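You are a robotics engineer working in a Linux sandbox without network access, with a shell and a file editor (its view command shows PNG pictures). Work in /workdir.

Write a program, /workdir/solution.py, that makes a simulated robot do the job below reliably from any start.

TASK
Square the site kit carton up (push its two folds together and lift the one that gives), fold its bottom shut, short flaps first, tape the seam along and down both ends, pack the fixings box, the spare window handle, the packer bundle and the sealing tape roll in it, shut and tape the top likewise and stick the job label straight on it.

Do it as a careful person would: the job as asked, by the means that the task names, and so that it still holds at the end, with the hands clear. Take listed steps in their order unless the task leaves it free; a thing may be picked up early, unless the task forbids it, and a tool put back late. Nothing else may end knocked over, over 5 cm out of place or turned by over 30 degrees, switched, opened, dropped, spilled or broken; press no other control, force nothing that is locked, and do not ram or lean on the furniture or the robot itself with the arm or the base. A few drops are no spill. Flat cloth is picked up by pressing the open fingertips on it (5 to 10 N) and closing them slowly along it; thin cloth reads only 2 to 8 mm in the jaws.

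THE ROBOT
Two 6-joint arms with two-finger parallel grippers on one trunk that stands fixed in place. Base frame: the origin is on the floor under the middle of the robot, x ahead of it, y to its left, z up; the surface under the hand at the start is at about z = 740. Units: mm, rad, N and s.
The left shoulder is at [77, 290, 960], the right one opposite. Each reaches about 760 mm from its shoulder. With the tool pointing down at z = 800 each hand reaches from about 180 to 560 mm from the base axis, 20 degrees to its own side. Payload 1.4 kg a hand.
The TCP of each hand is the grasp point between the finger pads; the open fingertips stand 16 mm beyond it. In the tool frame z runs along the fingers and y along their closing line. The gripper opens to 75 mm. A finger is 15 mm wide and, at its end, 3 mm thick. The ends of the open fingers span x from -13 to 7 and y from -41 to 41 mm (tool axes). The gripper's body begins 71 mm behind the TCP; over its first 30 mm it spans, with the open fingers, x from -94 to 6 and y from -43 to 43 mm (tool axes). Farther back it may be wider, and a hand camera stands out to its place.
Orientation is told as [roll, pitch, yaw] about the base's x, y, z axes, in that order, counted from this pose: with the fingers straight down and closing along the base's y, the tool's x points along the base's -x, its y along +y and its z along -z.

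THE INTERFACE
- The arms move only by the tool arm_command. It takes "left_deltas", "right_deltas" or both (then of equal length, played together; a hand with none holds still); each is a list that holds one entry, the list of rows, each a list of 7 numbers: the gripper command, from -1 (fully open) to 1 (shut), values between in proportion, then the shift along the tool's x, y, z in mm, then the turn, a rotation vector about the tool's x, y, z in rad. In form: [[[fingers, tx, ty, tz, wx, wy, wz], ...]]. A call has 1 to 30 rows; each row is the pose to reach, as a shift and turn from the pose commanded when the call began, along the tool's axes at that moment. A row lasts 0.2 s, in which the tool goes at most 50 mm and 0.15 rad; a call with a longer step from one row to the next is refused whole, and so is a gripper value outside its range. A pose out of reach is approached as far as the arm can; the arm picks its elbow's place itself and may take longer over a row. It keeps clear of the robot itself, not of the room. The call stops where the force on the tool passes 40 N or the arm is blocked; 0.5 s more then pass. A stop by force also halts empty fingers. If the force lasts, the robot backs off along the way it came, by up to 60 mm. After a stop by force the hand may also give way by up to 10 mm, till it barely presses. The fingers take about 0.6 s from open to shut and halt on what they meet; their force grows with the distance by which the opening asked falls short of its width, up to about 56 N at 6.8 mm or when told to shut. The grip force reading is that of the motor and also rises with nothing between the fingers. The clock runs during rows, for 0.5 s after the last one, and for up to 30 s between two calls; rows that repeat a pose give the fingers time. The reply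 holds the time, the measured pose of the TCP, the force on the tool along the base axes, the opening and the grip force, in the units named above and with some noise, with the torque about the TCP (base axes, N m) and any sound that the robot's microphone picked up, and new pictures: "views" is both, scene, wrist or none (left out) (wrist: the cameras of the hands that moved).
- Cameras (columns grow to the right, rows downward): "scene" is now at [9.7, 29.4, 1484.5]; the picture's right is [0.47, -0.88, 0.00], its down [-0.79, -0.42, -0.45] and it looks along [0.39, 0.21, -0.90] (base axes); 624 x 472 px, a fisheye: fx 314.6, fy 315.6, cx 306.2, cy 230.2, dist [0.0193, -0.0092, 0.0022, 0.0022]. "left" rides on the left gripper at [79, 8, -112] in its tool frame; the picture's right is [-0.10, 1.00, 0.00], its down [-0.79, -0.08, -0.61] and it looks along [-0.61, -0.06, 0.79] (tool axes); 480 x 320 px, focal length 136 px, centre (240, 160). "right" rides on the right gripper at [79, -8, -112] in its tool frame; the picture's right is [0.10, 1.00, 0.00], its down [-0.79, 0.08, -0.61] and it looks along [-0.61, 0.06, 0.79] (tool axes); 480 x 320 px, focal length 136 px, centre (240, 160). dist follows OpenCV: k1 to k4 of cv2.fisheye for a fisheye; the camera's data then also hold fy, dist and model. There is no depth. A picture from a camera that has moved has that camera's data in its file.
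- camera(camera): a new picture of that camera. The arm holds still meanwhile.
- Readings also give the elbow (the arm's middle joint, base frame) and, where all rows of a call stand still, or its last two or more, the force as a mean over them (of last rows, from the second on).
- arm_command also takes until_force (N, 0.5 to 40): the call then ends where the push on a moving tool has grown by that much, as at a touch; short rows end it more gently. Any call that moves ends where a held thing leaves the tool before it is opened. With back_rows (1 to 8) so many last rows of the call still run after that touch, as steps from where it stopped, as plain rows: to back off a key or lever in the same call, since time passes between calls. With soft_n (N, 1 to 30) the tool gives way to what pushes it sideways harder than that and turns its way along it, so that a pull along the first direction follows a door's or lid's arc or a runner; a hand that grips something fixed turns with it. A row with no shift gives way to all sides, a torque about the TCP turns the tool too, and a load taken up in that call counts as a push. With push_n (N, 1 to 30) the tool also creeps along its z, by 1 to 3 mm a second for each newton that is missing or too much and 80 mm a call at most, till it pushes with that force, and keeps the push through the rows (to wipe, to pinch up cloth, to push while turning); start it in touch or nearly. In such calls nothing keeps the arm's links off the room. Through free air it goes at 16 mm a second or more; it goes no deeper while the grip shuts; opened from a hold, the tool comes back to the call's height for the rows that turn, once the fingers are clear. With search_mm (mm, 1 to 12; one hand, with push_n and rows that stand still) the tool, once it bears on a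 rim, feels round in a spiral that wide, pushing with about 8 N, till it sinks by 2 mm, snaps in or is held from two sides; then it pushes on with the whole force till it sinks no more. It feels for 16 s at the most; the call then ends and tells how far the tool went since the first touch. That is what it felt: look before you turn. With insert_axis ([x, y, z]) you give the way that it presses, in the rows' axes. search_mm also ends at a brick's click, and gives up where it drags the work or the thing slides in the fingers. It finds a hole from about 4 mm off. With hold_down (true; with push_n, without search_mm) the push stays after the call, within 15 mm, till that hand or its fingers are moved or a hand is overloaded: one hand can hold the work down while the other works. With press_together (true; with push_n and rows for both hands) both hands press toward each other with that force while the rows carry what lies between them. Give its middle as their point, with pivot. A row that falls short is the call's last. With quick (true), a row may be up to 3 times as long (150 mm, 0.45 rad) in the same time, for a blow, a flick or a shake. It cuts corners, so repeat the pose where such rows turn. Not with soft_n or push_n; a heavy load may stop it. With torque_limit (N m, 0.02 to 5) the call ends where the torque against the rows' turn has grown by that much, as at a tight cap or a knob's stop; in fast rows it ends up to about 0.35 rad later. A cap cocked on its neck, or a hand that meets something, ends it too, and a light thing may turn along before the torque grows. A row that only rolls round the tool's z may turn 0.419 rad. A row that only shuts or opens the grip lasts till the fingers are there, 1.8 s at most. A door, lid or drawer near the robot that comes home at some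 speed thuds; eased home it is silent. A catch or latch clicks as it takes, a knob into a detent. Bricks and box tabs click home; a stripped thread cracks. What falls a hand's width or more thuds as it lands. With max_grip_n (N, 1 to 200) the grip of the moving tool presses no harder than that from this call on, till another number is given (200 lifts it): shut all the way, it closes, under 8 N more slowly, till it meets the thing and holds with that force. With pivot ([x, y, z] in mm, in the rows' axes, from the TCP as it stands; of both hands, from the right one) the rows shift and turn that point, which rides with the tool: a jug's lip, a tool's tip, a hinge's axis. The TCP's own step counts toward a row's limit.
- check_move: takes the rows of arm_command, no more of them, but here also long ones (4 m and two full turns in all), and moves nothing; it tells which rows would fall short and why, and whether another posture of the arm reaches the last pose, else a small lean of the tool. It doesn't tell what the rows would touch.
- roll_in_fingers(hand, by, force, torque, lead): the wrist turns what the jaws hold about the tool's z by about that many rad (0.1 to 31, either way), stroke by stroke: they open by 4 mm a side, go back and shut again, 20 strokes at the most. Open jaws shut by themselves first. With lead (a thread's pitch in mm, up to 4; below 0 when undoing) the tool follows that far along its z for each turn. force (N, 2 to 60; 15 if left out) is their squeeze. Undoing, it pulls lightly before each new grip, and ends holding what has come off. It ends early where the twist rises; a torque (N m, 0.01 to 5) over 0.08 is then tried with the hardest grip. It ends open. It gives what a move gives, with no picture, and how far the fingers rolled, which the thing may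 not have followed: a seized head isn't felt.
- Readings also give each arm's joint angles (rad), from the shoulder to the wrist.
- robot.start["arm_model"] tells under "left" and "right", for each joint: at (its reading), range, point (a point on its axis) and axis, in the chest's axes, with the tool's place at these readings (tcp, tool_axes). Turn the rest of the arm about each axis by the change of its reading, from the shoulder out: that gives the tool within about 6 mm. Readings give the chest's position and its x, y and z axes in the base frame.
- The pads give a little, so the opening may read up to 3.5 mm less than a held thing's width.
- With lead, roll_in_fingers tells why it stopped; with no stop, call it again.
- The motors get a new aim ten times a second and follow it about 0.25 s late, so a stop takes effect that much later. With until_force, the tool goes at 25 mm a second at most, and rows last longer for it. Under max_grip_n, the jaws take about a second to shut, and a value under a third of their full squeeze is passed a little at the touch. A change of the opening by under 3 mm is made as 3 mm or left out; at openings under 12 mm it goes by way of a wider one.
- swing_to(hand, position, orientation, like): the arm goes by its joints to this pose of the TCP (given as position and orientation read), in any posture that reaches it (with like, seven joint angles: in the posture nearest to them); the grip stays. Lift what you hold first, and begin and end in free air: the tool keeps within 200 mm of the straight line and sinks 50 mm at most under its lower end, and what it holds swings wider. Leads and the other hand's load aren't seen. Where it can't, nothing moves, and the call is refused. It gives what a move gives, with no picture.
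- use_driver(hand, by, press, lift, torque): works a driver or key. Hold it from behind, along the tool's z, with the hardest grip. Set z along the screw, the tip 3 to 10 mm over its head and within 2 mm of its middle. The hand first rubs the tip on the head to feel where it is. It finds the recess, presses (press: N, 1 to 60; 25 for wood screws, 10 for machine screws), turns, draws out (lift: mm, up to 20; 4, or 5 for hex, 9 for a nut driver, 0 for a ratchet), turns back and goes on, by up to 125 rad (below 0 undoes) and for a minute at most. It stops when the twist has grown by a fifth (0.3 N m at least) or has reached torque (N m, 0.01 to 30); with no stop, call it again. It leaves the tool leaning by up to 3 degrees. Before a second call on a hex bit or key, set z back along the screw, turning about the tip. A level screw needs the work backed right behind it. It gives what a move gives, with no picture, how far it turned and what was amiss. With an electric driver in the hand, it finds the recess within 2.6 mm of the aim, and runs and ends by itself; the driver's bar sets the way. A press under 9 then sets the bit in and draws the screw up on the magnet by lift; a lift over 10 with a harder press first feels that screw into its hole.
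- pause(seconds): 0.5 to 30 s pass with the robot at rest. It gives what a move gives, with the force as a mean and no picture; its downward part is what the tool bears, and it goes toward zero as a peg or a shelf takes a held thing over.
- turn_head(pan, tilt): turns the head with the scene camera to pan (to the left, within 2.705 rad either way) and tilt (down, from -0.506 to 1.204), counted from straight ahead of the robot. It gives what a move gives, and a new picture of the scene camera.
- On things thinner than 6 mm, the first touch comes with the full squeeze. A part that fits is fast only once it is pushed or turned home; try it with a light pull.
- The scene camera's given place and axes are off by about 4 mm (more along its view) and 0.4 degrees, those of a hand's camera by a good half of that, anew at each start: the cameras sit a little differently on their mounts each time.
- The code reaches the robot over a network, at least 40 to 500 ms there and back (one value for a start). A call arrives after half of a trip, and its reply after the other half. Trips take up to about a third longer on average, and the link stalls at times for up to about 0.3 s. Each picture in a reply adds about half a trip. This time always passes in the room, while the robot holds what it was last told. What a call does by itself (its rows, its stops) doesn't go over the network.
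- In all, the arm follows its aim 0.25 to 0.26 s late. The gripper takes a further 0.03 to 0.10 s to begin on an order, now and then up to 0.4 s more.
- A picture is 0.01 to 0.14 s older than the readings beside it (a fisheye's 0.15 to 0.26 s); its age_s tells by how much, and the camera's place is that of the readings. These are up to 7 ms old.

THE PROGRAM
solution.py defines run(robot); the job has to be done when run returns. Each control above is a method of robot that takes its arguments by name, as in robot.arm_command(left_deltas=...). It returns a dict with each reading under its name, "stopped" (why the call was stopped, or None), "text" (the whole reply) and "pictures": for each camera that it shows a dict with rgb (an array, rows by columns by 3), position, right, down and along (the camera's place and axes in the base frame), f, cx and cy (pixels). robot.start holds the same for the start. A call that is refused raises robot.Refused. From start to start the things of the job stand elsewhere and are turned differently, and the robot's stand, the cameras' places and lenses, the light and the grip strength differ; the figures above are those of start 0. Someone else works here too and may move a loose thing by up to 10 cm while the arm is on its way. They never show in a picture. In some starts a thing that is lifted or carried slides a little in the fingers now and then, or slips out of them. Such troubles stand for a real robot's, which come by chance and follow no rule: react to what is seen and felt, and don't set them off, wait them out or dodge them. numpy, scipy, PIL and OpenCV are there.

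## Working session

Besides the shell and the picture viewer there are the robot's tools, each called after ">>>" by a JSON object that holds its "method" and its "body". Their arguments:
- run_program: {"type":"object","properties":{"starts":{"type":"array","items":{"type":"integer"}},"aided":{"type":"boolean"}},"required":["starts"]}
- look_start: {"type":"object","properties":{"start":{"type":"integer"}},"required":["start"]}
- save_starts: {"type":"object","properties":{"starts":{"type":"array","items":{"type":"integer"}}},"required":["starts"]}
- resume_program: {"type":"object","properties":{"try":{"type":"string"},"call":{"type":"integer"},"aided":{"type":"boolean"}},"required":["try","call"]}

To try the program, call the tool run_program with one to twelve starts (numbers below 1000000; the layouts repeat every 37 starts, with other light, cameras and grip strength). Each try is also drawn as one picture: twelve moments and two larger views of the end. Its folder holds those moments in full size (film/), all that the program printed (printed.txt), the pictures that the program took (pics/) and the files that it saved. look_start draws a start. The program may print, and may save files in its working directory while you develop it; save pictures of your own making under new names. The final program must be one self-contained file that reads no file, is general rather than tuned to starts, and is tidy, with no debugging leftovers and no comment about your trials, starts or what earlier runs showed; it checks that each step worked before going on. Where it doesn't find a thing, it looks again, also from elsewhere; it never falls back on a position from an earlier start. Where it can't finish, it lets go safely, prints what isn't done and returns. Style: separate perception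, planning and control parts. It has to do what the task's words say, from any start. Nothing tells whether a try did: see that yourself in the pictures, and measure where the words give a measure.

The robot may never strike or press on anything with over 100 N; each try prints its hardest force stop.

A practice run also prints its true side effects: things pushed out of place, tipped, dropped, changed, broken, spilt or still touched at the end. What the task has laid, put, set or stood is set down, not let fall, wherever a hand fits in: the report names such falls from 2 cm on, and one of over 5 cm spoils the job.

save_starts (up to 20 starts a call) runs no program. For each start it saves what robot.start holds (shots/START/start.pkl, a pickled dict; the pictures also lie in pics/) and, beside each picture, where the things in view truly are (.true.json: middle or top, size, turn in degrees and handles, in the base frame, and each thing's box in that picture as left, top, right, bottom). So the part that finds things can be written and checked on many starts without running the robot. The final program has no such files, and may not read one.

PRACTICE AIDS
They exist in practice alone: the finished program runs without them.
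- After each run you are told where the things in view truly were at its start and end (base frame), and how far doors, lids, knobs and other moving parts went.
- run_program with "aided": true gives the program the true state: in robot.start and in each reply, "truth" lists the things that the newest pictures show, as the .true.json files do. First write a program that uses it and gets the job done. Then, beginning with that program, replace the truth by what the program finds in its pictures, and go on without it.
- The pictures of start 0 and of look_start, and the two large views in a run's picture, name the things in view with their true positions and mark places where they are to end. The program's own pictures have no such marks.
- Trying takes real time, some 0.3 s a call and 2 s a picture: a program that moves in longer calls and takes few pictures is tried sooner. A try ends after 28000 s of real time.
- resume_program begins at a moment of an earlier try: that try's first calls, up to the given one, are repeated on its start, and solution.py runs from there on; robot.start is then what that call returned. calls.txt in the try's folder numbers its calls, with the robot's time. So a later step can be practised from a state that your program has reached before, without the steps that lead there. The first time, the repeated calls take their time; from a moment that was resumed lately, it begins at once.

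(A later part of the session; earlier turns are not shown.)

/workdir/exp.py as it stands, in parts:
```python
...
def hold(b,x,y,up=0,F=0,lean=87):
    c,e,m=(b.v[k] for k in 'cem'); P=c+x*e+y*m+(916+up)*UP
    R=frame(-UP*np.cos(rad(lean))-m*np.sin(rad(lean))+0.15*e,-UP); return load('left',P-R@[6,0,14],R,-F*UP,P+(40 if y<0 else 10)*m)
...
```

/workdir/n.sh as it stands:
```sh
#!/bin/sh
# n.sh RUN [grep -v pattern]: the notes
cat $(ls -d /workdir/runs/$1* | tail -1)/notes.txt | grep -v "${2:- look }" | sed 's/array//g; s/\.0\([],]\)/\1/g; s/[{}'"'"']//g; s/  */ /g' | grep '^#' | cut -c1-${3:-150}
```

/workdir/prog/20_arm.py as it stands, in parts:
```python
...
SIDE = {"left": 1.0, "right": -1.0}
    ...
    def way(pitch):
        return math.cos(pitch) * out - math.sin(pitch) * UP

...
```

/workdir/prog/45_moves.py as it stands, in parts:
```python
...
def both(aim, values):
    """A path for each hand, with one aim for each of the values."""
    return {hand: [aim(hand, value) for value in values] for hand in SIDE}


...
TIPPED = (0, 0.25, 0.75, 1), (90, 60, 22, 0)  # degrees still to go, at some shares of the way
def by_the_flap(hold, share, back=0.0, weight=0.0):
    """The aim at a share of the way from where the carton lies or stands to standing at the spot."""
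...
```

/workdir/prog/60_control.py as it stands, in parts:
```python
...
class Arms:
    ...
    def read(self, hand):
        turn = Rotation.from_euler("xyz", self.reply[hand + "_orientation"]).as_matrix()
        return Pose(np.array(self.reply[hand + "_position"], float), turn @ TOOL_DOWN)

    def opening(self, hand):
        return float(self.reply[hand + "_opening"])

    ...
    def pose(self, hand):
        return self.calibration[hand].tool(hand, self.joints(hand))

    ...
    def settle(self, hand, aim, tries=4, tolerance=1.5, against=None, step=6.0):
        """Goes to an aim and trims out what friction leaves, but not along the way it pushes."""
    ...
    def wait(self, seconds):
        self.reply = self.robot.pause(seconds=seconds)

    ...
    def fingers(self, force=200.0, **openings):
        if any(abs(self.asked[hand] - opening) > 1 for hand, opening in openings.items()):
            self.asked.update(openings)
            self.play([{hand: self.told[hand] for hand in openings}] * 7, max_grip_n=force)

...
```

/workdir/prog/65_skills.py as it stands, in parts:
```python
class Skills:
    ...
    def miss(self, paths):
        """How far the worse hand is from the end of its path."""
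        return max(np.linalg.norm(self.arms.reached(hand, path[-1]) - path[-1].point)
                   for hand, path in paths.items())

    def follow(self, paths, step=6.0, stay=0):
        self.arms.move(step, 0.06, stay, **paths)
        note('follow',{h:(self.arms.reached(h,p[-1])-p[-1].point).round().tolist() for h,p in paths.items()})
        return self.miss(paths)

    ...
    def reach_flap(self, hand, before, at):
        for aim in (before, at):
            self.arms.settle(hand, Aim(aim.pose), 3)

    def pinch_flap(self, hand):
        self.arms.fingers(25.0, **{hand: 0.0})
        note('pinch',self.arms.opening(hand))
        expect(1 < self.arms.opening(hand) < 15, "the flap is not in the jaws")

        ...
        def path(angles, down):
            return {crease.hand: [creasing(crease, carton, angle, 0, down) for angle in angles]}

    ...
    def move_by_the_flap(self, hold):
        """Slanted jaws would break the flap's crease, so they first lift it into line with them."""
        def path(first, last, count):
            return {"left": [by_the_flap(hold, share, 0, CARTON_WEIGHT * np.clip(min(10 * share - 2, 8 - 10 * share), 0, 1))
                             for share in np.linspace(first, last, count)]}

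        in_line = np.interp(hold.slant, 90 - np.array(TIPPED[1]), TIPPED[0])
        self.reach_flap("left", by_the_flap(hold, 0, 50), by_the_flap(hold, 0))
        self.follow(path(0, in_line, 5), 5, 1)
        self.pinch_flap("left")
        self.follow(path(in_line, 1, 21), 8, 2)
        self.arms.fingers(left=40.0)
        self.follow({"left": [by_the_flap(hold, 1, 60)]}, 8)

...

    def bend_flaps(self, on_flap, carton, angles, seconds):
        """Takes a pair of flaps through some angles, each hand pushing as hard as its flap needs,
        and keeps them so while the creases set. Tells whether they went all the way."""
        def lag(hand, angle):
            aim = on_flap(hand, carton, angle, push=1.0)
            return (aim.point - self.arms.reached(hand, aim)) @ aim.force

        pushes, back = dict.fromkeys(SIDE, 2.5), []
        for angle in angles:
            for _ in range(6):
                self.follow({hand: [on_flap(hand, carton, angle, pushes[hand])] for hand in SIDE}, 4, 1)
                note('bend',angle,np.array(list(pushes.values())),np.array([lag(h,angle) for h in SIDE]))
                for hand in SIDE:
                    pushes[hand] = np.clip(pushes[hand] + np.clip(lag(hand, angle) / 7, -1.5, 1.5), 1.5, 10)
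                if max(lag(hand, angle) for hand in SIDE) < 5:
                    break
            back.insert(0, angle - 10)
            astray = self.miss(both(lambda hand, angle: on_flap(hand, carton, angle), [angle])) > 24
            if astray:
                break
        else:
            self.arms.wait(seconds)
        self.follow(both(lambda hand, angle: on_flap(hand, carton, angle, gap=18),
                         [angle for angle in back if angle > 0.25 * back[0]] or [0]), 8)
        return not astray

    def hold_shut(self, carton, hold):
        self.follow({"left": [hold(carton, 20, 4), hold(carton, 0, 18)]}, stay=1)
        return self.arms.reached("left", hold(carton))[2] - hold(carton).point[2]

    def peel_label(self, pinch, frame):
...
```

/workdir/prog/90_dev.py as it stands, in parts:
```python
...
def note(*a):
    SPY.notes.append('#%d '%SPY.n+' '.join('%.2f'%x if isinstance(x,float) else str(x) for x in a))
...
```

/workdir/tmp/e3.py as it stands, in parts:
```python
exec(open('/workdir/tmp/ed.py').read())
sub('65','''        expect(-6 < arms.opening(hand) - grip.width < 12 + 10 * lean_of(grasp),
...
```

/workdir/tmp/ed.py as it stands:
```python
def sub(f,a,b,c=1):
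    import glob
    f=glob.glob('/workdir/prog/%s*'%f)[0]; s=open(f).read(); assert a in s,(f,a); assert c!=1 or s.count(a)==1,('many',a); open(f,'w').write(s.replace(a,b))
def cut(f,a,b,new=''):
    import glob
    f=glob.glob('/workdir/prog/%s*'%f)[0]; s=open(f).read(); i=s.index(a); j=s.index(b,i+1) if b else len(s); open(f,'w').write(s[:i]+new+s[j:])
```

View /workdir/tmp/m.png

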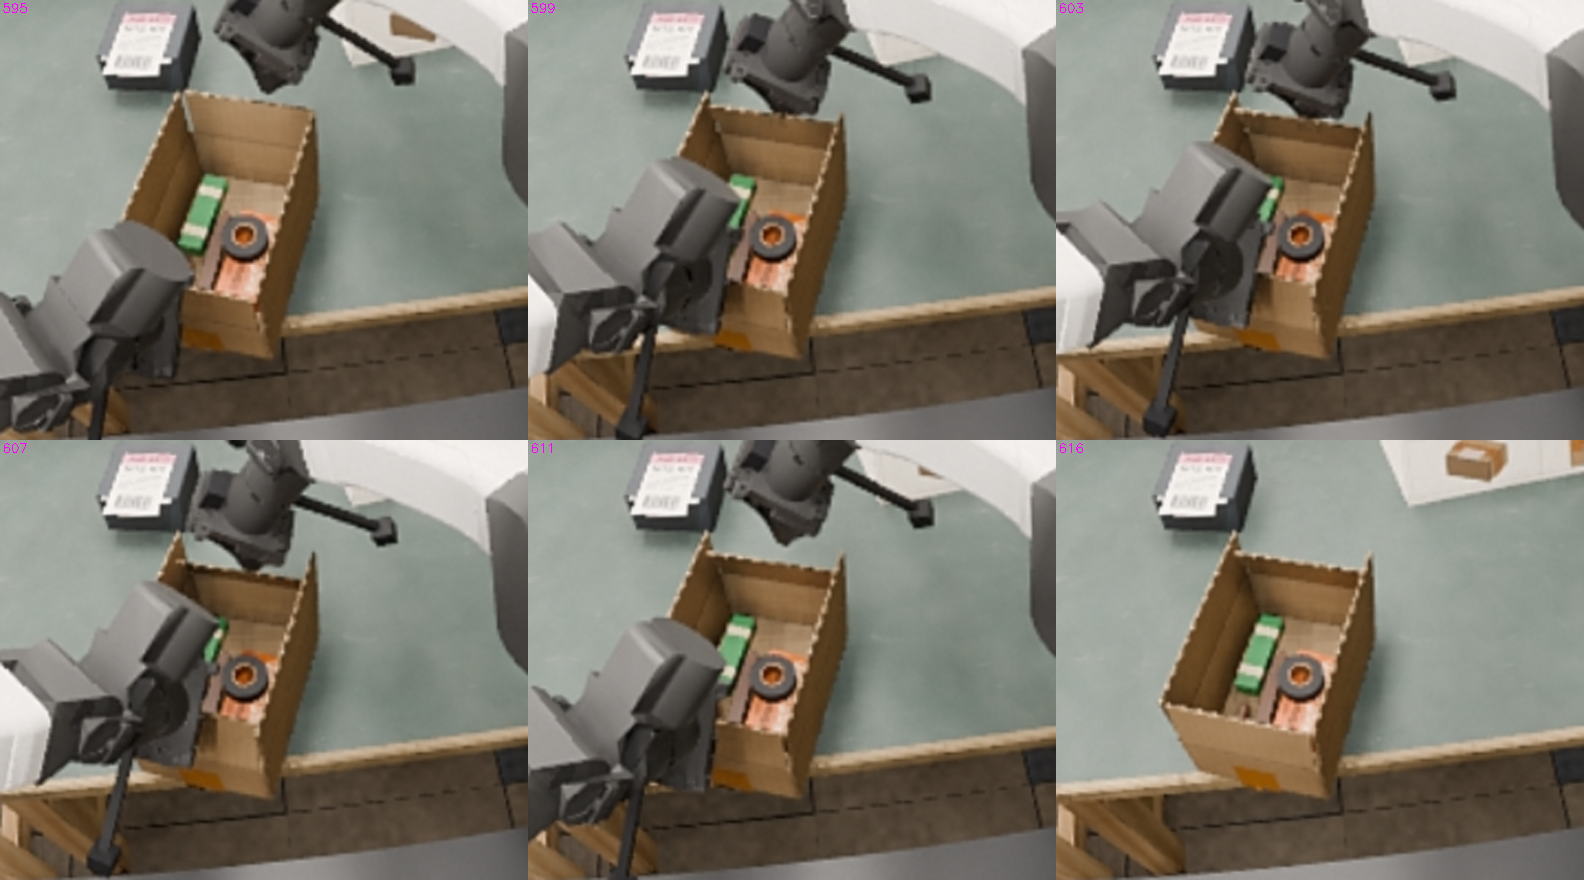

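```bash
cd /workdir; cat > tmp/e.py <<'E'
exec(open('/workdir/tmp/ed.py').read())
cut('65','    def bend_flaps','    def hold_shut','''    def bend_flaps(self, on_flap, carton, angles, seconds):
        """Takes a pair of flaps through some angles, each hand pushing square on its flap and as
        hard as that needs, and keeps them so while the creases set. Tells whether they went all the way."""
        def reached(hand, angle):
            tip = self.arms.reached(hand, on_flap(hand, carton, angle))
            return min(angle + np.arange(-30, 16),
                       key=lambda tried: np.linalg.norm(on_flap(hand, carton, tried).point - tip))

        pushes, bent, back = dict.fromkeys(SIDE, 2.5), dict.fromkeys(SIDE, angles[0]), []
        for angle in angles:
            for _ in range(6):
                self.follow({hand: [on_flap(hand, carton, angle)._replace(
                    force=on_flap(hand, carton, min(bent[hand], angle), pushes[hand]).force)] for hand in SIDE}, 4, 1)
                for hand in SIDE:
                    bent[hand] = reached(hand, angle)
                    pushes[hand] = np.clip(pushes[hand] + np.clip((angle - bent[hand]) / 7, -1.5, 1.5), 1.5, 10)
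                note('bend',angle,np.array(list(pushes.values())),np.array([angle-bent[h] for h in SIDE]))
                if angle - min(bent.values()) < 6:
                    break
            back.insert(0, angle - 10)
            astray = self.miss(both(lambda hand, angle: on_flap(hand, carton, angle), [angle])) > 24
            if astray:
                break
        else:
            self.arms.wait(seconds)
        self.follow(both(lambda hand, angle: on_flap(hand, carton, angle, gap=18),
                         [angle for angle in back if angle > 0.25 * back[0]] or [0]), 8)
        return not astray

''')
sub('65','''        in_line = np.interp(hold.slant, 90 - np.array(TIPPED[1]), TIPPED[0])
        self.reach_flap("left", by_the_flap(hold, 0, 50), by_the_flap(hold, 0))
        self.follow(path(0, in_line, 5), 5, 1)
        self.pinch_flap("left")
''','''        arms, in_line = self.arms, 0.0
        self.reach_flap("left", by_the_flap(hold, 0, 50), by_the_flap(hold, 0))
        for lifted in range(7, hold.slant - 8, 7):
            arms.fingers(25.0, left=10 + 0.7 * (hold.slant + 7 - lifted))
            arms.trim["left"][2] = max(arms.trim["left"][2], 6)
            in_line = np.interp(lifted, 90 - np.array(TIPPED[1]), TIPPED[0])
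            arms.settle("left", by_the_flap(hold, in_line), 3, 5.0)
            note('cage',lifted,arms.opening('left'),arms.pose('left').p-by_the_flap(hold,in_line).pose.p)
        self.pinch_flap("left")
        arms.trim["left"] /= 2
''')
E
python3 tmp/e.py; ./n.sh 081_start304 "find (fix|win|pack|seal|tape|label)|scores|follow|spread|bend|tape \[|confirm" 120 | awk -F'[# ]' '$2>=440 && $2<=850' | sed 's/ look .*(cart/ look (cart/' | cut -c1-110
```

```text
#441 felt [1. 0. 0.] 3.98
#442 tape [-125.5 0. -21. 43. ] [1.5 0. 0. ] miss [-1.3 -2.7 -0.5] F [ 2.9 0.8 -2.4] 
#444 tape [-125.5 0. -21. 43. ] [3. 0. 0.] miss [ 0.6 -4.7 -1.4] F [ 6.6 4.1 -4. ] rip
#445 tape [-125.5 0. -21. 43. ] [5. 0. 0.] miss [ 1.4 -1.9 0.2] F [ 9. 4.4 -4.7] 
#446 tape [-125.5 0. -21. 43. ] [7. 0. 0.] miss [14.4 -8.4 4.1] F [ 8.6 2.8 -2.9] 
#447 tape [-125.5 0. -30. 43. ] [7. 0. 0.] miss [14.5 -1.9 4.2] F [ 7.7 1.5 -2.6] 
#448 tape [-125.5 0. -40. 43. ] [7. 0. 0.] miss [14.4 -0. 1.7] F [ 6.4 -0. -1.5] 
#449 tape [-125.5 0. -50. 43. ] [7. 0. 0.] miss [14.7 -0.4 -0.1] F [ 6.1 -0.3 -1.2] 
#451 tape [-125.5 0. -60. 43. ] [7. 0. 0.] miss [14.9 -0.6 -0.2] F [ 6.7 0.5 -1.8] 
#452 tape [-125.5 0. -60. 48. ] [5. 0. 0.] miss [15.2 3.1 -2. ] F [ 7. 3.3 -5.7] 
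#453 tape [-125.5 0. -60. 53. ] [5. 0. 0.] miss [16.6 4.8 2. ] F [ 3.7 -0. -2. ] snap
#454 tape [-125.5 0. -60. 53. ] [2. 0. 0.] miss [15.2 3.1 0.5] F [-1.4 -3. 1.3] 
#455 tape [-125.5 0. -60. 53. ] [0. 0. 0.] miss [ 4.1 3.8 -4.4] F [ 1.2 1.5 -3. ] 
#456 tape [-155.5 0. -50. 50. ] [0. 0. 0.] miss [ 0.6 -2.5 -7.7] F [-1.1 -1.6 0.4] 
#458 short right Shortfall(row=7, why="the arm would meet the robots body", mm=6, rad=0.017)
#459 short right Shortfall(row=1, why="the arm would meet the robots body", mm=11, rad=0.035)
#460 short right Shortfall(row=1, why="the arm would meet the robots body", mm=16, rad=0.052)
#461 short right Shortfall(row=1, why="the arm would meet the robots body", mm=21, rad=0.087)
#461 TROUBLE the right hand falls short (the arm would meet the robots body)
#475 set 21.80 [-5.1 2.5 0.2]
#479 find carton 0 [ 376.6 -168.3 -13.6] [90. 90. 89.9 89.8] 1.00 0.85 150 1
#479 find carton 0 [ 377.5 -168.5 -13.6] [88. 88. 51.6 50.2] 1.00 0.81 210 0
#479 look (cart, [377, -168, -14]), (labe, [549, -63, -12]), (fixi, [331, 295, -1]), (wind, [33
#480 taped 1.00 1.00 [90. 90. 89.9 89.8]
#480 == 6 tape the bottom cpu 7.54 clock 1123.00
#481 find carton 0 [ 377. -168.4 -13.6] [90. 90. 89.9 89.6] 1.00 0.87 151 1
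#481 look (cart, [377, -168, -14]), (labe, [549, -63, -12]), (fixi, [331, 295, -1]), (wind, [33
#481 shift 0.99 [375 80 -12] (0, left: 65, right: 65)
#486 confirm carton [-0.2 -0. -0. ] [90. 90. 89.9 89.5] 0.85 150
#487 follow left: [-6, -1, 6], right: [-1, 2, 1]
#487 spread -4.73
#488 follow left: [11, -1, -11], right: [3, 3, 13]
#488 spread 0.74
#489 follow left: [-2, -3, -2], right: [-2, 3, 5]
#489 spread -5.65
#490 follow left: [-4, -2, 2], right: [-2, 3, 4]
#491 follow left: [-3, -1, 0], right: [2, 2, -2]
#494 find carton 0 [377.7 80.9 -11.8] [90. 90. 90. 89.4] 1.00 0.84 151 1
#494 find carton 0 [ 377. -168.4 -13.6] [90. 90. 89.9 89.6] 1.00 0.00 150 1
#494 find label feeder 130 [608.6 -76.6 168.3] [] 0.67879725 0.52 93 0
#494 look (cart, [378, 81, -12]), (labe, [609, -77, 168]), (fixi, [331, 295, -1]), (wind, [334,
#494 shift 0.97 [405 60 -12] (60, left: 30, right: 75)
#498 confirm carton [-0. -0. -0.] [90. 90. 90.1 89.2] 0.83 151
#499 follow left: [-5, -2, -0], right: [2, 2, 5]
#499 spread -5.06
#500 follow left: [-3, -2, 5], right: [3, 2, 4]
#500 spread -5.50
#501 follow left: [-4, -3, 7], right: [-2, 3, 4]
#501 spread -5.55
#502 follow left: [-3, -2, 7], right: [2, 4, 3]
#503 follow left: [-2, -3, 5], right: [1, 3, -4]
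#506 find carton 0 [398.2 61.1 -8.9] [] 1.00 0.50 138 1
#506 find carton 0 [377.1 76.3 -10.6] [90. 90. 90. 89.1] 1.00 0.57 146 -1
#506 find carton 130 [398. 62.2 -8.1] [] 0.87210083 0.57 137 1
#506 find carton 130 [382.3 75.5 -10.2] [90. 90. 89.9 89.4] 0.8585631 0.43 150 -1
#506 find label feeder 130 [608.8 -76.5 168.3] [] 0.6661475 0.51 90 0
#506 look (cart, [398, 62, -8]), (labe, [609, -77, 168]), (fixi, [331, 295, -1]), (wind, [334, 
#506 shift 1.09 [405 60 -20] (60, left: 30, right: 30)
#509 confirm carton [ 0. -0.8 -0.8] [] 0.53 137
#509 scores 0.86097574 0.8658975
#510 follow left: [-3, -2, 1], right: [-1, 2, 3]
#510 spread -3.55
#511 follow left: [-6, -3, 4], right: [1, 1, -1]
#511 spread -5.11
#512 follow left: [-3, -3, 8], right: [1, 3, 3]
#512 spread -6.23
#513 follow left: [-1, -3, 5], right: [2, 2, 5]
#514 follow left: [0, -3, 5], right: [-0, 0, -5]
#517 find carton 0 [402.5 61.6 -19. ] [ 0.2 -0. 2.3 -0.2] 1.00 0.95 143 0
#517 find carton 0 [409.2 42.3 -12.6] [] 1.00 0.41 146 -1
#517 find label feeder 130 [608.6 -76.8 168.2] [] 0.6163348 0.51 79 0
#517 look (cart, [402, 62, -19]), (labe, [609, -77, 168]), (fixi, [331, 295, -1]), (wind, [334,
#517 == 7 turn it upright cpu 4.12 clock 1257.30
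#518 find carton 0 [402.6 61.9 -19. ] [ 0.3 -0.1 2.8 -0.4] 1.00 0.94 143 0
#518 find label feeder 130 [608.6 -76.7 168.3] [] 0.62066 0.51 79 0
#518 look (cart, [403, 62, -19]), (labe, [609, -77, 168]), (fixi, [331, 295, -1]), (wind, [334,
#519 find carton 0 [402.6 61.9 -19. ] [ 0.3 -0.1 2.9 -0.5] 1.00 0.94 143 0
#519 find label feeder 130 [608.6 -76.9 168.3] [] 0.61830956 0.51 79 0
#519 find fixings box 0 [331.4 295.4 -1.4] [] 1.00 0.86 31 0
#519 look (cart, [403, 62, -19]), (labe, [609, -77, 168]), (fixi, [331, 295, -1]), (wind, [334,
#522 confirm fixings box left [-2.4 -3.5 0. ] 0.99 60
#529 grip fixings box 49.40 [-0.7 0.2 -0.3]
#534 confirm carton [ 0.2 0. -0.1] [-0.4 -0.1 2.7 -0.5] 0.88 104
#540 set 49.40 [-3.1 1.4 2. ]
#542 == 8 pack the fixings box cpu 1.15 clock 1308.20
#544 find carton 0 [402.6 61.9 -19. ] [ 0.3 -0.1 2.9 -0.6] 1.00 0.93 143 0
#544 find label feeder 130 [608.6 -76.3 168.5] [] 0.618305 0.53 79 0
#544 find window handle 130 [392.1 212.8 -9.5] [] 0.6656224 0.91 32 0
#544 look (cart, [403, 62, -19]), (labe, [609, -76, 169]), (wind, [392, 213, -9]), (pack, [457,
#545 find carton 0 [402.6 61.9 -19. ] [ 0.4 -0.1 2.9 -0.7] 1.00 0.96 134 0
#545 find label feeder 130 [608.5 -77. 168.2] [] 0.6159566 0.51 79 0
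#545 find window handle 0 [392. 212.8 -9.5] [] 1.00 0.91 32 0
#545 look (cart, [403, 62, -19]), (labe, [609, -77, 168]), (wind, [392, 213, -10]), (pack, [457
#548 confirm window handle left [-3.5 -1.6 -0.9] 0.85 104
#555 grip window handle 15.60 [ 0.1 -0.1 -0.7]
#559 confirm carton [ 0.1 0.1 -0.2] [ 0.1 -0.1 2. -0.6] 0.94 105
#567 caught [ 2. -2.6 26.8]
#576 caught [ 7.1 0.4 24.8]
#585 set 15.60 [-1.8 11.3 12.9]
#587 == 9 pack the window handle cpu 1.46 clock 1413.00
#589 find carton 0 [391.1 82.2 -20.8] [ 0.5 0.3 2.9 -0.8] 1.00 0.95 150 0
#589 find label feeder 130 [608.8 -76.7 168.3] [] 0.6561906 0.49 90 0
#589 look (cart, [391, 82, -21]), (labe, [609, -77, 168]), (pack, [457, 314, -1]), (seal, [459,
#590 find carton 0 [391. 82.3 -20.9] [ 0.4 0.8 2.9 -1. ] 1.00 0.95 149 0
#590 find label feeder 130 [608.6 -77.1 168. ] [] 0.65930456 0.51 90 0
#590 find packer bundle 0 [457.4 313.9 -0.7] [] 1.00 0.94 34 0
#590 look (cart, [391, 82, -21]), (labe, [609, -77, 168]), (pack, [457, 314, -1]), (seal, [459,
#593 confirm packer bundle left [-4.3 -4. -0.5] 0.88 57
#600 grip packer bundle 28.10 [ 0.5 -0.8 -1.2]
#605 confirm carton [ 0. 0.1 -0. ] [ 0. 0.7 2.7 -1. ] 0.98 112
#613 caught [ 1.1 -2.2 16.8]
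#621 TROUBLE stopped in row 6 (left hand): the arm was blocked (hand on something outside); the commanded pose
#629 set 28.10 [-3. -0.7 -0.6]
#633 find carton 0 [398. 91.1 -17.6] [-0. 0.8 2.9 -0.3] 1.00 0.54 155 0
#633 find carton 130 [364.8 101.3 -18.7] [ 0.4 1. 2.1 -1.4] 0.8300231 0.76 131 0
#633 find label feeder 130 [608.7 -76.8 168.2] [] 0.6694033 0.49 97 0
#633 look (cart, [365, 101, -19]), (labe, [609, -77, 168]), (seal, [459, 243, -4]), (tape, [371
#634 find carton 0 [364.6 101.2 -18.7] [ 0.4 1.2 2. -1.8] 1.00 0.76 131 0
#634 find carton 130 [364.7 101.2 -18.7] [ 0.4 1.1 2. -1.8] 0.8376789 0.76 131 0
#634 find label feeder 130 [608.7 -76.8 168.3] [] 0.6659535 0.49 98 0
#634 find packer bundle 0 [454.2 314.9 -0.4] [] 1.00 0.94 34 0
#634 look (cart, [365, 101, -19]), (labe, [609, -77, 168]), (seal, [459, 243, -4]), (tape, [371
#637 confirm packer bundle left [-5.1 -4.1 -0.8] 0.88 56
#644 grip packer bundle 28.10 [-0.2 0.3 -1.1]
#649 confirm carton [-0.3 -0.1 0.1] [ 0.4 1.1 2.1 -1.8] 0.83 92
#657 set 28.10 [ 2.3 -3.4 13.8]
#659 == 10 pack the packer bundle cpu 2.44 clock 1562.90
#662 find carton 0 [372.4 110.1 -16. ] [ 0.2 1.2 1.9 -1.6] 1.00 0.56 137 0
#662 find carton 130 [373. 110.1 -16. ] [ 0.5 1.2 2. -1.6] 0.80601233 0.56 137 0
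#662 find carton 130 [372.9 109.7 -15.9] [0.5 1.2 1.3 0.1] 0.80817336 0.57 138 0
#662 find carton 130 [372.5 109.9 -15.9] [ 0.3 1.2 1.4 25. ] 0.80786085 0.57 138 0
#662 find carton 130 [372.5 109.8 -15.9] [ 0.4 1.2 1.4 53. ] 0.8077305 0.57 137 0
#662 find carton 130 [372.8 110.3 -15.5] [ 0.4 1.2 25. 0.1] 0.7806269 0.38 169 0
#662 find carton 130 [372.5 110.3 -15.7] [ 0.3 1.2 25. 25. ] 0.78270656 0.38 169 0
#662 find carton 130 [372.6 110.2 -15.7] [ 0.3 1.2 25. 53. ] 0.7840201 0.39 168 0
#662 find carton 130 [372.8 110.2 -15.6] [ 0.5 1.2 53. -0.1] 0.78110296 0.38 167 0
#662 find carton 130 [372.5 110.3 -15.8] [ 0.3 1.2 53. 25. ] 0.7841772 0.38 167 0
#662 find carton 130 [372.6 110.2 -15.8] [ 0.3 1.2 53. 53. ] 0.78470904 0.39 166 0
#662 find carton 130 [372.6 110.3 -15.7] [ 0.3 1.2 90. 90. ] 0.7830876 0.39 165 0
#662 find carton 660 [373.2 110. -16. ] [ 0.6 1.2 2. -1.6] 0.801034 0.56 137 0
#664 find carton 660 [371.6 108.1 -15.6] [ 0.4 1.2 2. -1.1] 0.8075506 0.60 135 0
#664 find label feeder 130 [609. -76.4 168.2] [] 0.70904285 0.55 99 0
#664 look (cart, [372, 108, -16]), (labe, [609, -76, 168]), (seal, [459, 243, -4]), (tape, [371
#666 find carton 0 [373. 110.2 -15.8] [ 0.4 1.2 2.1 -0.8] 1.00 0.57 137 0
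#666 find carton 130 [372.9 110.3 -15.8] [ 0.3 1.2 2.1 -0.8] 0.8147613 0.57 137 0
#666 find carton 130 [372.7 110. -15.6] [0.3 1.2 1.3 0.2] 0.81295425 0.58 138 0
#666 find carton 130 [372.6 109.9 -15.9] [ 0.2 1.2 1.4 25. ] 0.81509525 0.57 138 0
#666 find carton 130 [372.6 109.9 -15.9] [ 0.2 1.2 1.4 53. ] 0.8132946 0.58 137 0
#666 find carton 130 [373.1 110.4 -15.1] [ 0.5 1.2 25. 0. ] 0.78457963 0.39 169 0
#666 find carton 130 [372.6 110.3 -15.5] [ 0.2 1.2 25. 25. ] 0.7866509 0.39 169 0
#666 find carton 130 [372.7 110.2 -15.5] [ 0.2 1.2 25. 53. ] 0.7853123 0.39 168 0
#666 find carton 130 [373.1 110.3 -15.2] [ 0.5 1.2 53. 0.1] 0.7841921 0.39 167 0
#666 find carton 130 [372.6 110.2 -15.6] [ 0.2 1.2 53. 25. ] 0.785302 0.39 167 0
#666 find carton 130 [372.7 110.2 -15.6] [ 0.2 1.2 53. 53. ] 0.78682005 0.40 166 0
#666 find carton 130 [372.7 110.3 -15.5] [ 0.2 1.2 90. 90. ] 0.7865051 0.40 165 0
#666 find carton 660 [373.2 110.1 -15.9] [ 0.5 1.2 2.1 -0.9] 0.8014123 0.57 137 0
#668 find carton 660 [371.6 107.9 -15.7] [ 0.5 1.2 2. -0.6] 0.80913085 0.59 135 0
#668 find label feeder 130 [608.9 -76.5 168.1] [] 0.7101174 0.55 99 0
#668 find sealing tape roll 0 [455. 245.7 -4.1] [] 1.00 0.90 10 0
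#668 find sealing tape roll 130 [454.5 245.6 0. ] [] 0.4986383 0.82 11 0
#668 find sealing tape roll 660 [454.5 245.8 0. ] [] 0.4984753 0.82 11 0
#669 find sealing tape roll 660 [453. 242.8 -0. ] [] 0.5310493 1.00 12 0
#669 look (cart, [372, 108, -16]), (labe, [609, -76, 168]), (seal, [453, 243, -0]), (tape, [372
#672 confirm sealing tape roll left [3.9 0.5 0. ] 1.00 46
#679 grip sealing tape roll 52.80 [-0.2 1. -3.8]
#684 confirm carton [2.1 2.6 0.4] [ 0.2 1.2 1.5 -0.8] 0.46 97
#684 scores 0.65554905 0.7033742
#692 set 52.80 [ 4.2 -0.9 -0.6]
#694 == 11 pack the sealing tape roll cpu 6.02 clock 1630.90
#697 find carton 0 [373.1 110.2 -15.7] [ 0.4 1.2 2.1 -0.3] 1.00 0.60 136 0
#697 find carton 130 [373. 110.3 -15.7] [ 0.4 1.2 2.1 -0.3] 0.83843625 0.60 136 0
#697 find carton 130 [373. 109.9 -15.6] [0.4 1.2 1.5 0.1] 0.83631307 0.60 138 0
#697 find carton 130 [372.8 109.8 -15.8] [ 0.3 1.2 1.5 25. ] 0.8383935 0.60 138 0
#697 find carton 130 [372.8 109.8 -15.8] [ 0.3 1.2 1.6 53. ] 0.8365463 0.61 137 0
#697 find carton 130 [373.3 110.4 -15. ] [ 0.5 1.2 25. 0. ] 0.77079326 0.39 168 0
#697 find carton 130 [373.2 110.2 -15.4] [ 0.5 1.2 25. 25. ] 0.7719647 0.39 169 0
#697 find carton 130 [373.2 110.2 -15.4] [ 0.5 1.2 25. 53. ] 0.7711547 0.39 168 0
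#697 find carton 130 [373.3 110.3 -15.1] [ 0.5 1.2 53. 0. ] 0.7694704 0.39 167 0
#697 find carton 130 [373.2 110.2 -15.4] [ 0.5 1.2 53. 25. ] 0.7711547 0.40 167 0
#697 find carton 130 [373.2 110.2 -15.4] [ 0.5 1.2 53. 53. ] 0.77199996 0.40 166 0
#697 find carton 130 [373.2 110.2 -15.4] [ 0.5 1.2 90. 90. ] 0.7709082 0.39 165 0
#697 find label feeder 130 [609. -76.1 168.1] [] 0.7156631 0.58 104 0
#697 look (cart, [373, 110, -16]), (labe, [609, -76, 168]), (tape, [371, -687, 21])]
#697 shift 1.12 [405 60 -24] (0, left: 65, right: 65)
#702 confirm carton [ 0.1 0.2 -0.2] [ 0.4 1.2 1.9 -0. ] 0.60 138
#702 scores 0.82659185 0.82659185
#703 follow left: [-5, -4, -1], right: [1, 1, 5]
#703 spread -6.10
#704 follow left: [-6, 4, -1], right: [3, 8, 5]
#704 spread -6.40
#705 follow left: [-3, 5, -0], right: [4, 9, 5]
#705 spread -5.64
#706 follow left: [-2, 4, -0], right: [4, 7, 4]
#707 follow left: [-0, -1, 2], right: [-0, 1, -4]
#710 find carton 0 [407.5 67.7 -23.6] [0.4 1.2 2.2 0.1] 1.00 0.55 154 0
#710 find carton 0 [374.7 81.9 -24.1] [ 0.4 1.4 2.1 -0.8] 1.00 0.80 139 0
#710 find label feeder 130 [609.2 -76.8 167.9] [] 0.6047912 0.54 92 0
#710 look (cart, [375, 82, -24]), (labe, [609, -77, 168]), (tape, [371, -687, 21])]
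#710 shift 1.14 [405 60 -24] (0, left: 65, right: 80)
#713 confirm carton [-0. -0. -0.2] [ 0.4 1.5 1.7 -1.3] 0.80 139
#714 follow left: [-7, -2, -2], right: [1, 1, 5]
#714 spread -5.08
#715 follow left: [-8, -1, 0], right: [-1, 2, 5]
#715 spread -5.60
#716 follow left: [-9, 0, -1], right: [0, 2, 5]
#716 spread -5.62
#717 follow left: [-8, 0, -1], right: [0, 2, 4]
#718 follow left: [1, -0, 2], right: [-0, -1, -4]
#721 find carton 0 [404.3 61.9 -23.7] [ 0.4 1.2 2. -1. ] 1.00 0.81 154 0
#721 find carton 0 [403.9 62. -23.7] [ 0.4 1.3 2. -1. ] 1.00 0.80 153 0
#721 find label feeder 130 [ 578.1 -45.2 -102.3] [] 0.5788289 0.45 77 0
#721 look (cart, [404, 62, -24]), (labe, [609, -77, 168]), (tape, [371, -687, 21])]
#724 confirm carton [ 1.8 -0.7 0. ] [ 0.4 1.2 2.2 -1.3] 0.77 117
#725 follow left: [7, -5, 7], right: [-15, 2, -12]
#725 bend 0.44 [2.5 2.5] [ -8.1 -14.9]
#726 follow left: [5, -5, 5], right: [-11, 1, -12]
#726 bend 12.23 [1.5 1.5] [ -5.3 -12.6]
#727 follow left: [4, -2, 2], right: [-9, 2, -10]
#728 bend 24.03 [1.5 1.5] [ -3.2 -12.5]
#729 follow left: [3, -1, 3], right: [-9, 1, -8]
#729 bend 35.83 [1.5 1.5] [ -1.3 -11.9]
#730 follow left: [1, -0, 1], right: [-8, 1, -2]
#730 bend 47.63 [1.5 1.5] [-0.1 -6.1]
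#731 follow left: [-1, 0, -1], right: [-7, -1, -0]
#732 bend 59.42 [1.5 1.5] [-0.4 -3.4]
#733 follow left: [-2, 1, -2], right: [-6, -3, -1]
#733 bend 71.22 [1.5 1.5] [-1. -2.6]
#734 follow left: [-4, 3, -2], right: [-5, -5, -3]
#734 bend 83.02 [1.5 1.5] [-1.9 -3.6]
#735 follow left: [-3, 2, 1], right: [-3, -4, -1]
#736 bend 94.81 [1.5 1.5] [ 0.3 -0.6]
#737 follow left: [-2, 1, 3], right: [-1, -4, -3]
#737 bend 106.61 [1.5 1.5] [ 2.4 -2.7]
#738 follow left: [2, -1, 5], right: [1, -3, -0]
#738 bend 118.41 [1.9 1.5] [ 5.5 -1. ]
#739 follow left: [1, -0, 4], right: [1, -3, -0]
#740 bend 118.41 [2.7 1.5] [ 3.9 -1.1]
#741 follow left: [3, -1, 4], right: [3, -4, 1]
#741 bend 130.20 [3.2 1.5] [ 5.4 -2.1]
#742 follow left: [2, -0, 3], right: [3, -4, 1]
#742 bend 130.20 [4. 1.5] [ 3.3 -2.2]
#743 follow left: [-1, 1, 3], right: [2, -3, 4]
#744 bend 142.00 [4.5 1.5] [1.1 0.4]
#746 follow left: [0, 1, -3], right: [-2, 1, -9]
#746 == 12 fold the top short flaps cpu 4.39 clock 1800.70
#751 find carton 0 [390.1 67.6 -22.9] [85. 85. 2. -1.5] 1.00 0.77 154 0
#751 find carton 0 [390.2 67.6 -22.9] [ 0.4 1. 2.1 -1.5] 1.00 0.82 148 0
#751 find label feeder 130 [ 578.4 -45.3 -102.4] [] 0.5831188 0.41 81 0
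#751 look (cart, [390, 68, -23]), (labe, [609, -77, 168]), (tape, [371, -687, 21])]
#752 find carton 0 [390. 67.6 -22.9] [ 0.4 0.9 2. -1.7] 1.00 0.82 148 0
#752 find label feeder 130 [ 578.3 -45.3 -102.4] [] 0.5828767 0.41 81 0
#752 look (cart, [390, 68, -23]), (labe, [609, -77, 168]), (tape, [371, -687, 21])]
#756 confirm carton [ 0.4 -0. -0.1] [ 0.4 0.9 2.1 -1.9] 0.76 113
#757 follow left: [7, -4, 7], right: [-16, 2, -13]
#757 bend 0.44 [2.5 2.5] [ -7.8 -15.4]
#758 follow left: [5, -3, 4], right: [-12, 1, -13]
#758 bend 12.24 [1.5 1.5] [ -4.9 -14.4]
#759 follow left: [4, -2, 4], right: [-10, 2, -11]
#760 bend 24.03 [1.5 1.5] [ -2.7 -13.5]
#761 follow left: [3, -1, 2], right: [-11, 1, -9]
#761 bend 35.83 [1.5 1.5] [ -1.5 -13.4]
#762 follow left: [2, 1, -0], right: [-9, 0, -2]
#762 bend 47.63 [1.5 1.5] [-1.1 -7.2]
#763 follow left: [-1, 2, -2], right: [-7, -2, -2]
#764 bend 59.42 [1.5 1.5] [-1. -4.7]
#765 follow left: [-3, 2, -3], right: [-7, -5, -2]
#765 bend 71.22 [1.5 1.5] [-1.7 -3.2]
#766 follow left: [-3, 2, -3], right: [-4, -5, -2]
#766 bend 83.02 [1.5 1.5] [-2.3 -1.9]
#767 follow left: [-2, 2, 1], right: [-3, -5, -2]
#768 bend 94.81 [1.5 1.5] [ 0.3 -2.4]
#769 follow left: [-1, 1, 4], right: [-2, -7, -3]
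#769 bend 106.61 [1.5 1.5] [ 3.5 -3.4]
#770 follow left: [3, -2, 4], right: [-0, -3, -1]
#770 bend 118.41 [2. 1.5] [ 5.5 -1.7]
#771 follow left: [3, -1, 3], right: [-0, -3, -1]
#772 bend 118.41 [2.8 1.5] [ 3.8 -1.8]
#773 follow left: [3, -0, 3], right: [2, -4, 0]
#773 bend 130.20 [3.4 1.5] [ 4.6 -2.3]
#774 follow left: [-0, 2, 3], right: [1, -3, 4]
#774 bend 142.00 [4. 1.5] [0.8 0.8]
#776 follow left: [-0, 1, -1], right: [-3, -1, -13]
#781 find carton 0 [378.3 70.6 -22.8] [85. 85. 2. -2.1] 1.00 0.75 145 0
#781 find carton 0 [378.4 70.5 -22.9] [ 0.4 1. 2. -2.1] 1.00 0.81 139 0
#781 find label feeder 130 [608.5 -76.5 168.3] [] 0.5871776 0.44 89 0
#781 look (cart, [378, 71, -23]), (labe, [609, -77, 168]), (tape, [371, -687, 21])]
#781 shift 1.08 [420 100 -19] (0, left: 65, right: 80)
#784 confirm carton [-0.1 0.2 -0.2] [ 0.4 1.1 1.7 -2.3] 0.81 140
#785 follow left: [-6, -2, -3], right: [0, 1, 5]
#785 spread -5.08
#786 follow left: [-6, -3, -1], right: [-0, 1, 5]
#786 spread -5.52
#787 follow left: [-6, -3, -2], right: [-0, 2, 5]
#787 spread -6.57
#788 follow left: [-7, -3, -3], right: [-1, 2, 4]
#789 follow left: [0, -1, 2], right: [-1, 0, -5]
#793 find carton 0 [419.9 100.9 -19. ] [ 0.4 0.9 2. -2. ] 1.00 0.80 151 0
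#793 find carton 0 [384.9 79.4 -24.7] [ 0.4 1. 1.6 -2.1] 1.00 0.14 144 0
#793 find label feeder 130 [608.6 -77.8 167.8] [] 0.6516992 0.51 91 0
#793 look (cart, [420, 101, -19]), (labe, [609, -78, 168]), (tape, [371, -687, 21])]
#796 confirm carton [-0. 0.1 -0.1] [ 0.4 0.7 1.7 -2. ] 0.79 135
#802 pinch 3.10
#803 follow left: [1, 1, -2]
#804 follow left: [3, -2, -0]
#805 follow left: [3, -2, -4]
#806 follow left: [3, -1, -3]
#808 follow left: [-1, 5, -15]
#810 find carton 0 [420.2 99.8 -18.8] [ 0.4 0.9 25.2 -1.9] 1.00 0.77 179 0
#810 find carton 130 [420.2 99.8 -18.8] [ 0.4 0.9 25.2 -1.9] 0.84732753 0.77 179 0
#810 find label feeder 130 [608.9 -77.2 167.9] [] 0.649943 0.49 91 0
#810 look (cart, [420, 100, -19]), (labe, [609, -78, 168]), (tape, [371, -687, 21])]
#813 confirm carton [ 0.2 0.2 -0.2] [ 0.4 0.9 25.7 -1.9] 0.90 137
#820 pinch 2.90
#821 follow left: [-0, 0, -4]
#822 follow left: [-0, 1, -2]
#823 follow left: [-0, 1, -7]
#824 follow left: [-0, 1, -6]
#826 follow left: [-3, 3, -14]
#829 find carton 0 [421.1 103.9 -18.9] [ 0.4 0.9 20.9 22. ] 1.00 0.69 153 0
#829 find carton 130 [421.2 103.9 -18.9] [ 0.4 0.9 20.9 22. ] 0.84718144 0.69 153 0
#829 find label feeder 130 [608.6 -77.5 168. ] [] 0.6636942 0.54 95 0
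#829 look (cart, [421, 104, -19]), (labe, [609, -77, 168]), (tape, [371, -687, 21])]
#833 confirm carton [-0.3 -0.4 0. ] [ 0.4 0.9 20.1 22. ] 0.74 125
#834 follow left: [-3, -1, -1], right: [-2, 4, 4]
#834 bend 20.90 [2.5 2.5] [-1.9 -1.7]
#835 follow left: [3, 8, -3], right: [-3, -3, 2]
#835 bend 32.41 [2.2 2.3] [5.9 4.4]
#836 follow left: [3, 7, -5], right: [-3, -3, 2]
#837 bend 32.41 [3.1 2.9] [3.8 4.2]
#838 follow left: [4, 10, -1], right: [-4, -3, 4]
#838 bend 43.93 [3.6 3.5] [7. 6.3]
#839 follow left: [3, 7, -3], right: [-4, -2, 3]
#839 bend 43.93 [4.6 4.4] [3.4 4.3]
#840 follow left: [3, 8, -0], right: [-4, -1, 3]
#841 bend 55.45 [5.1 5. ] [4.4 3.7]
#842 follow left: [2, 8, 3], right: [-4, -1, 3]
#842 bend 66.97 [5.7 5.5] [5.7 3.9]
#843 follow left: [2, 7, 2], right: [-4, 0, 3]
#843 bend 66.97 [6.5 6.1] [4.3 2.9]
#844 follow left: [2, 6, 2], right: [-4, 1, 2]
#845 bend 78.48 [7.1 6.5] [3.5 2.2]
#846 follow left: [1, 5, 1], right: [-4, 1, 2]
#846 bend 90.00 [7.6 6.8] [0.8 1.8]
#848 follow left: [0, -1, 1], right: [2, 4, -2]
#848 == 13 fold the top long flaps cpu 7.32 clock 2094.40
```

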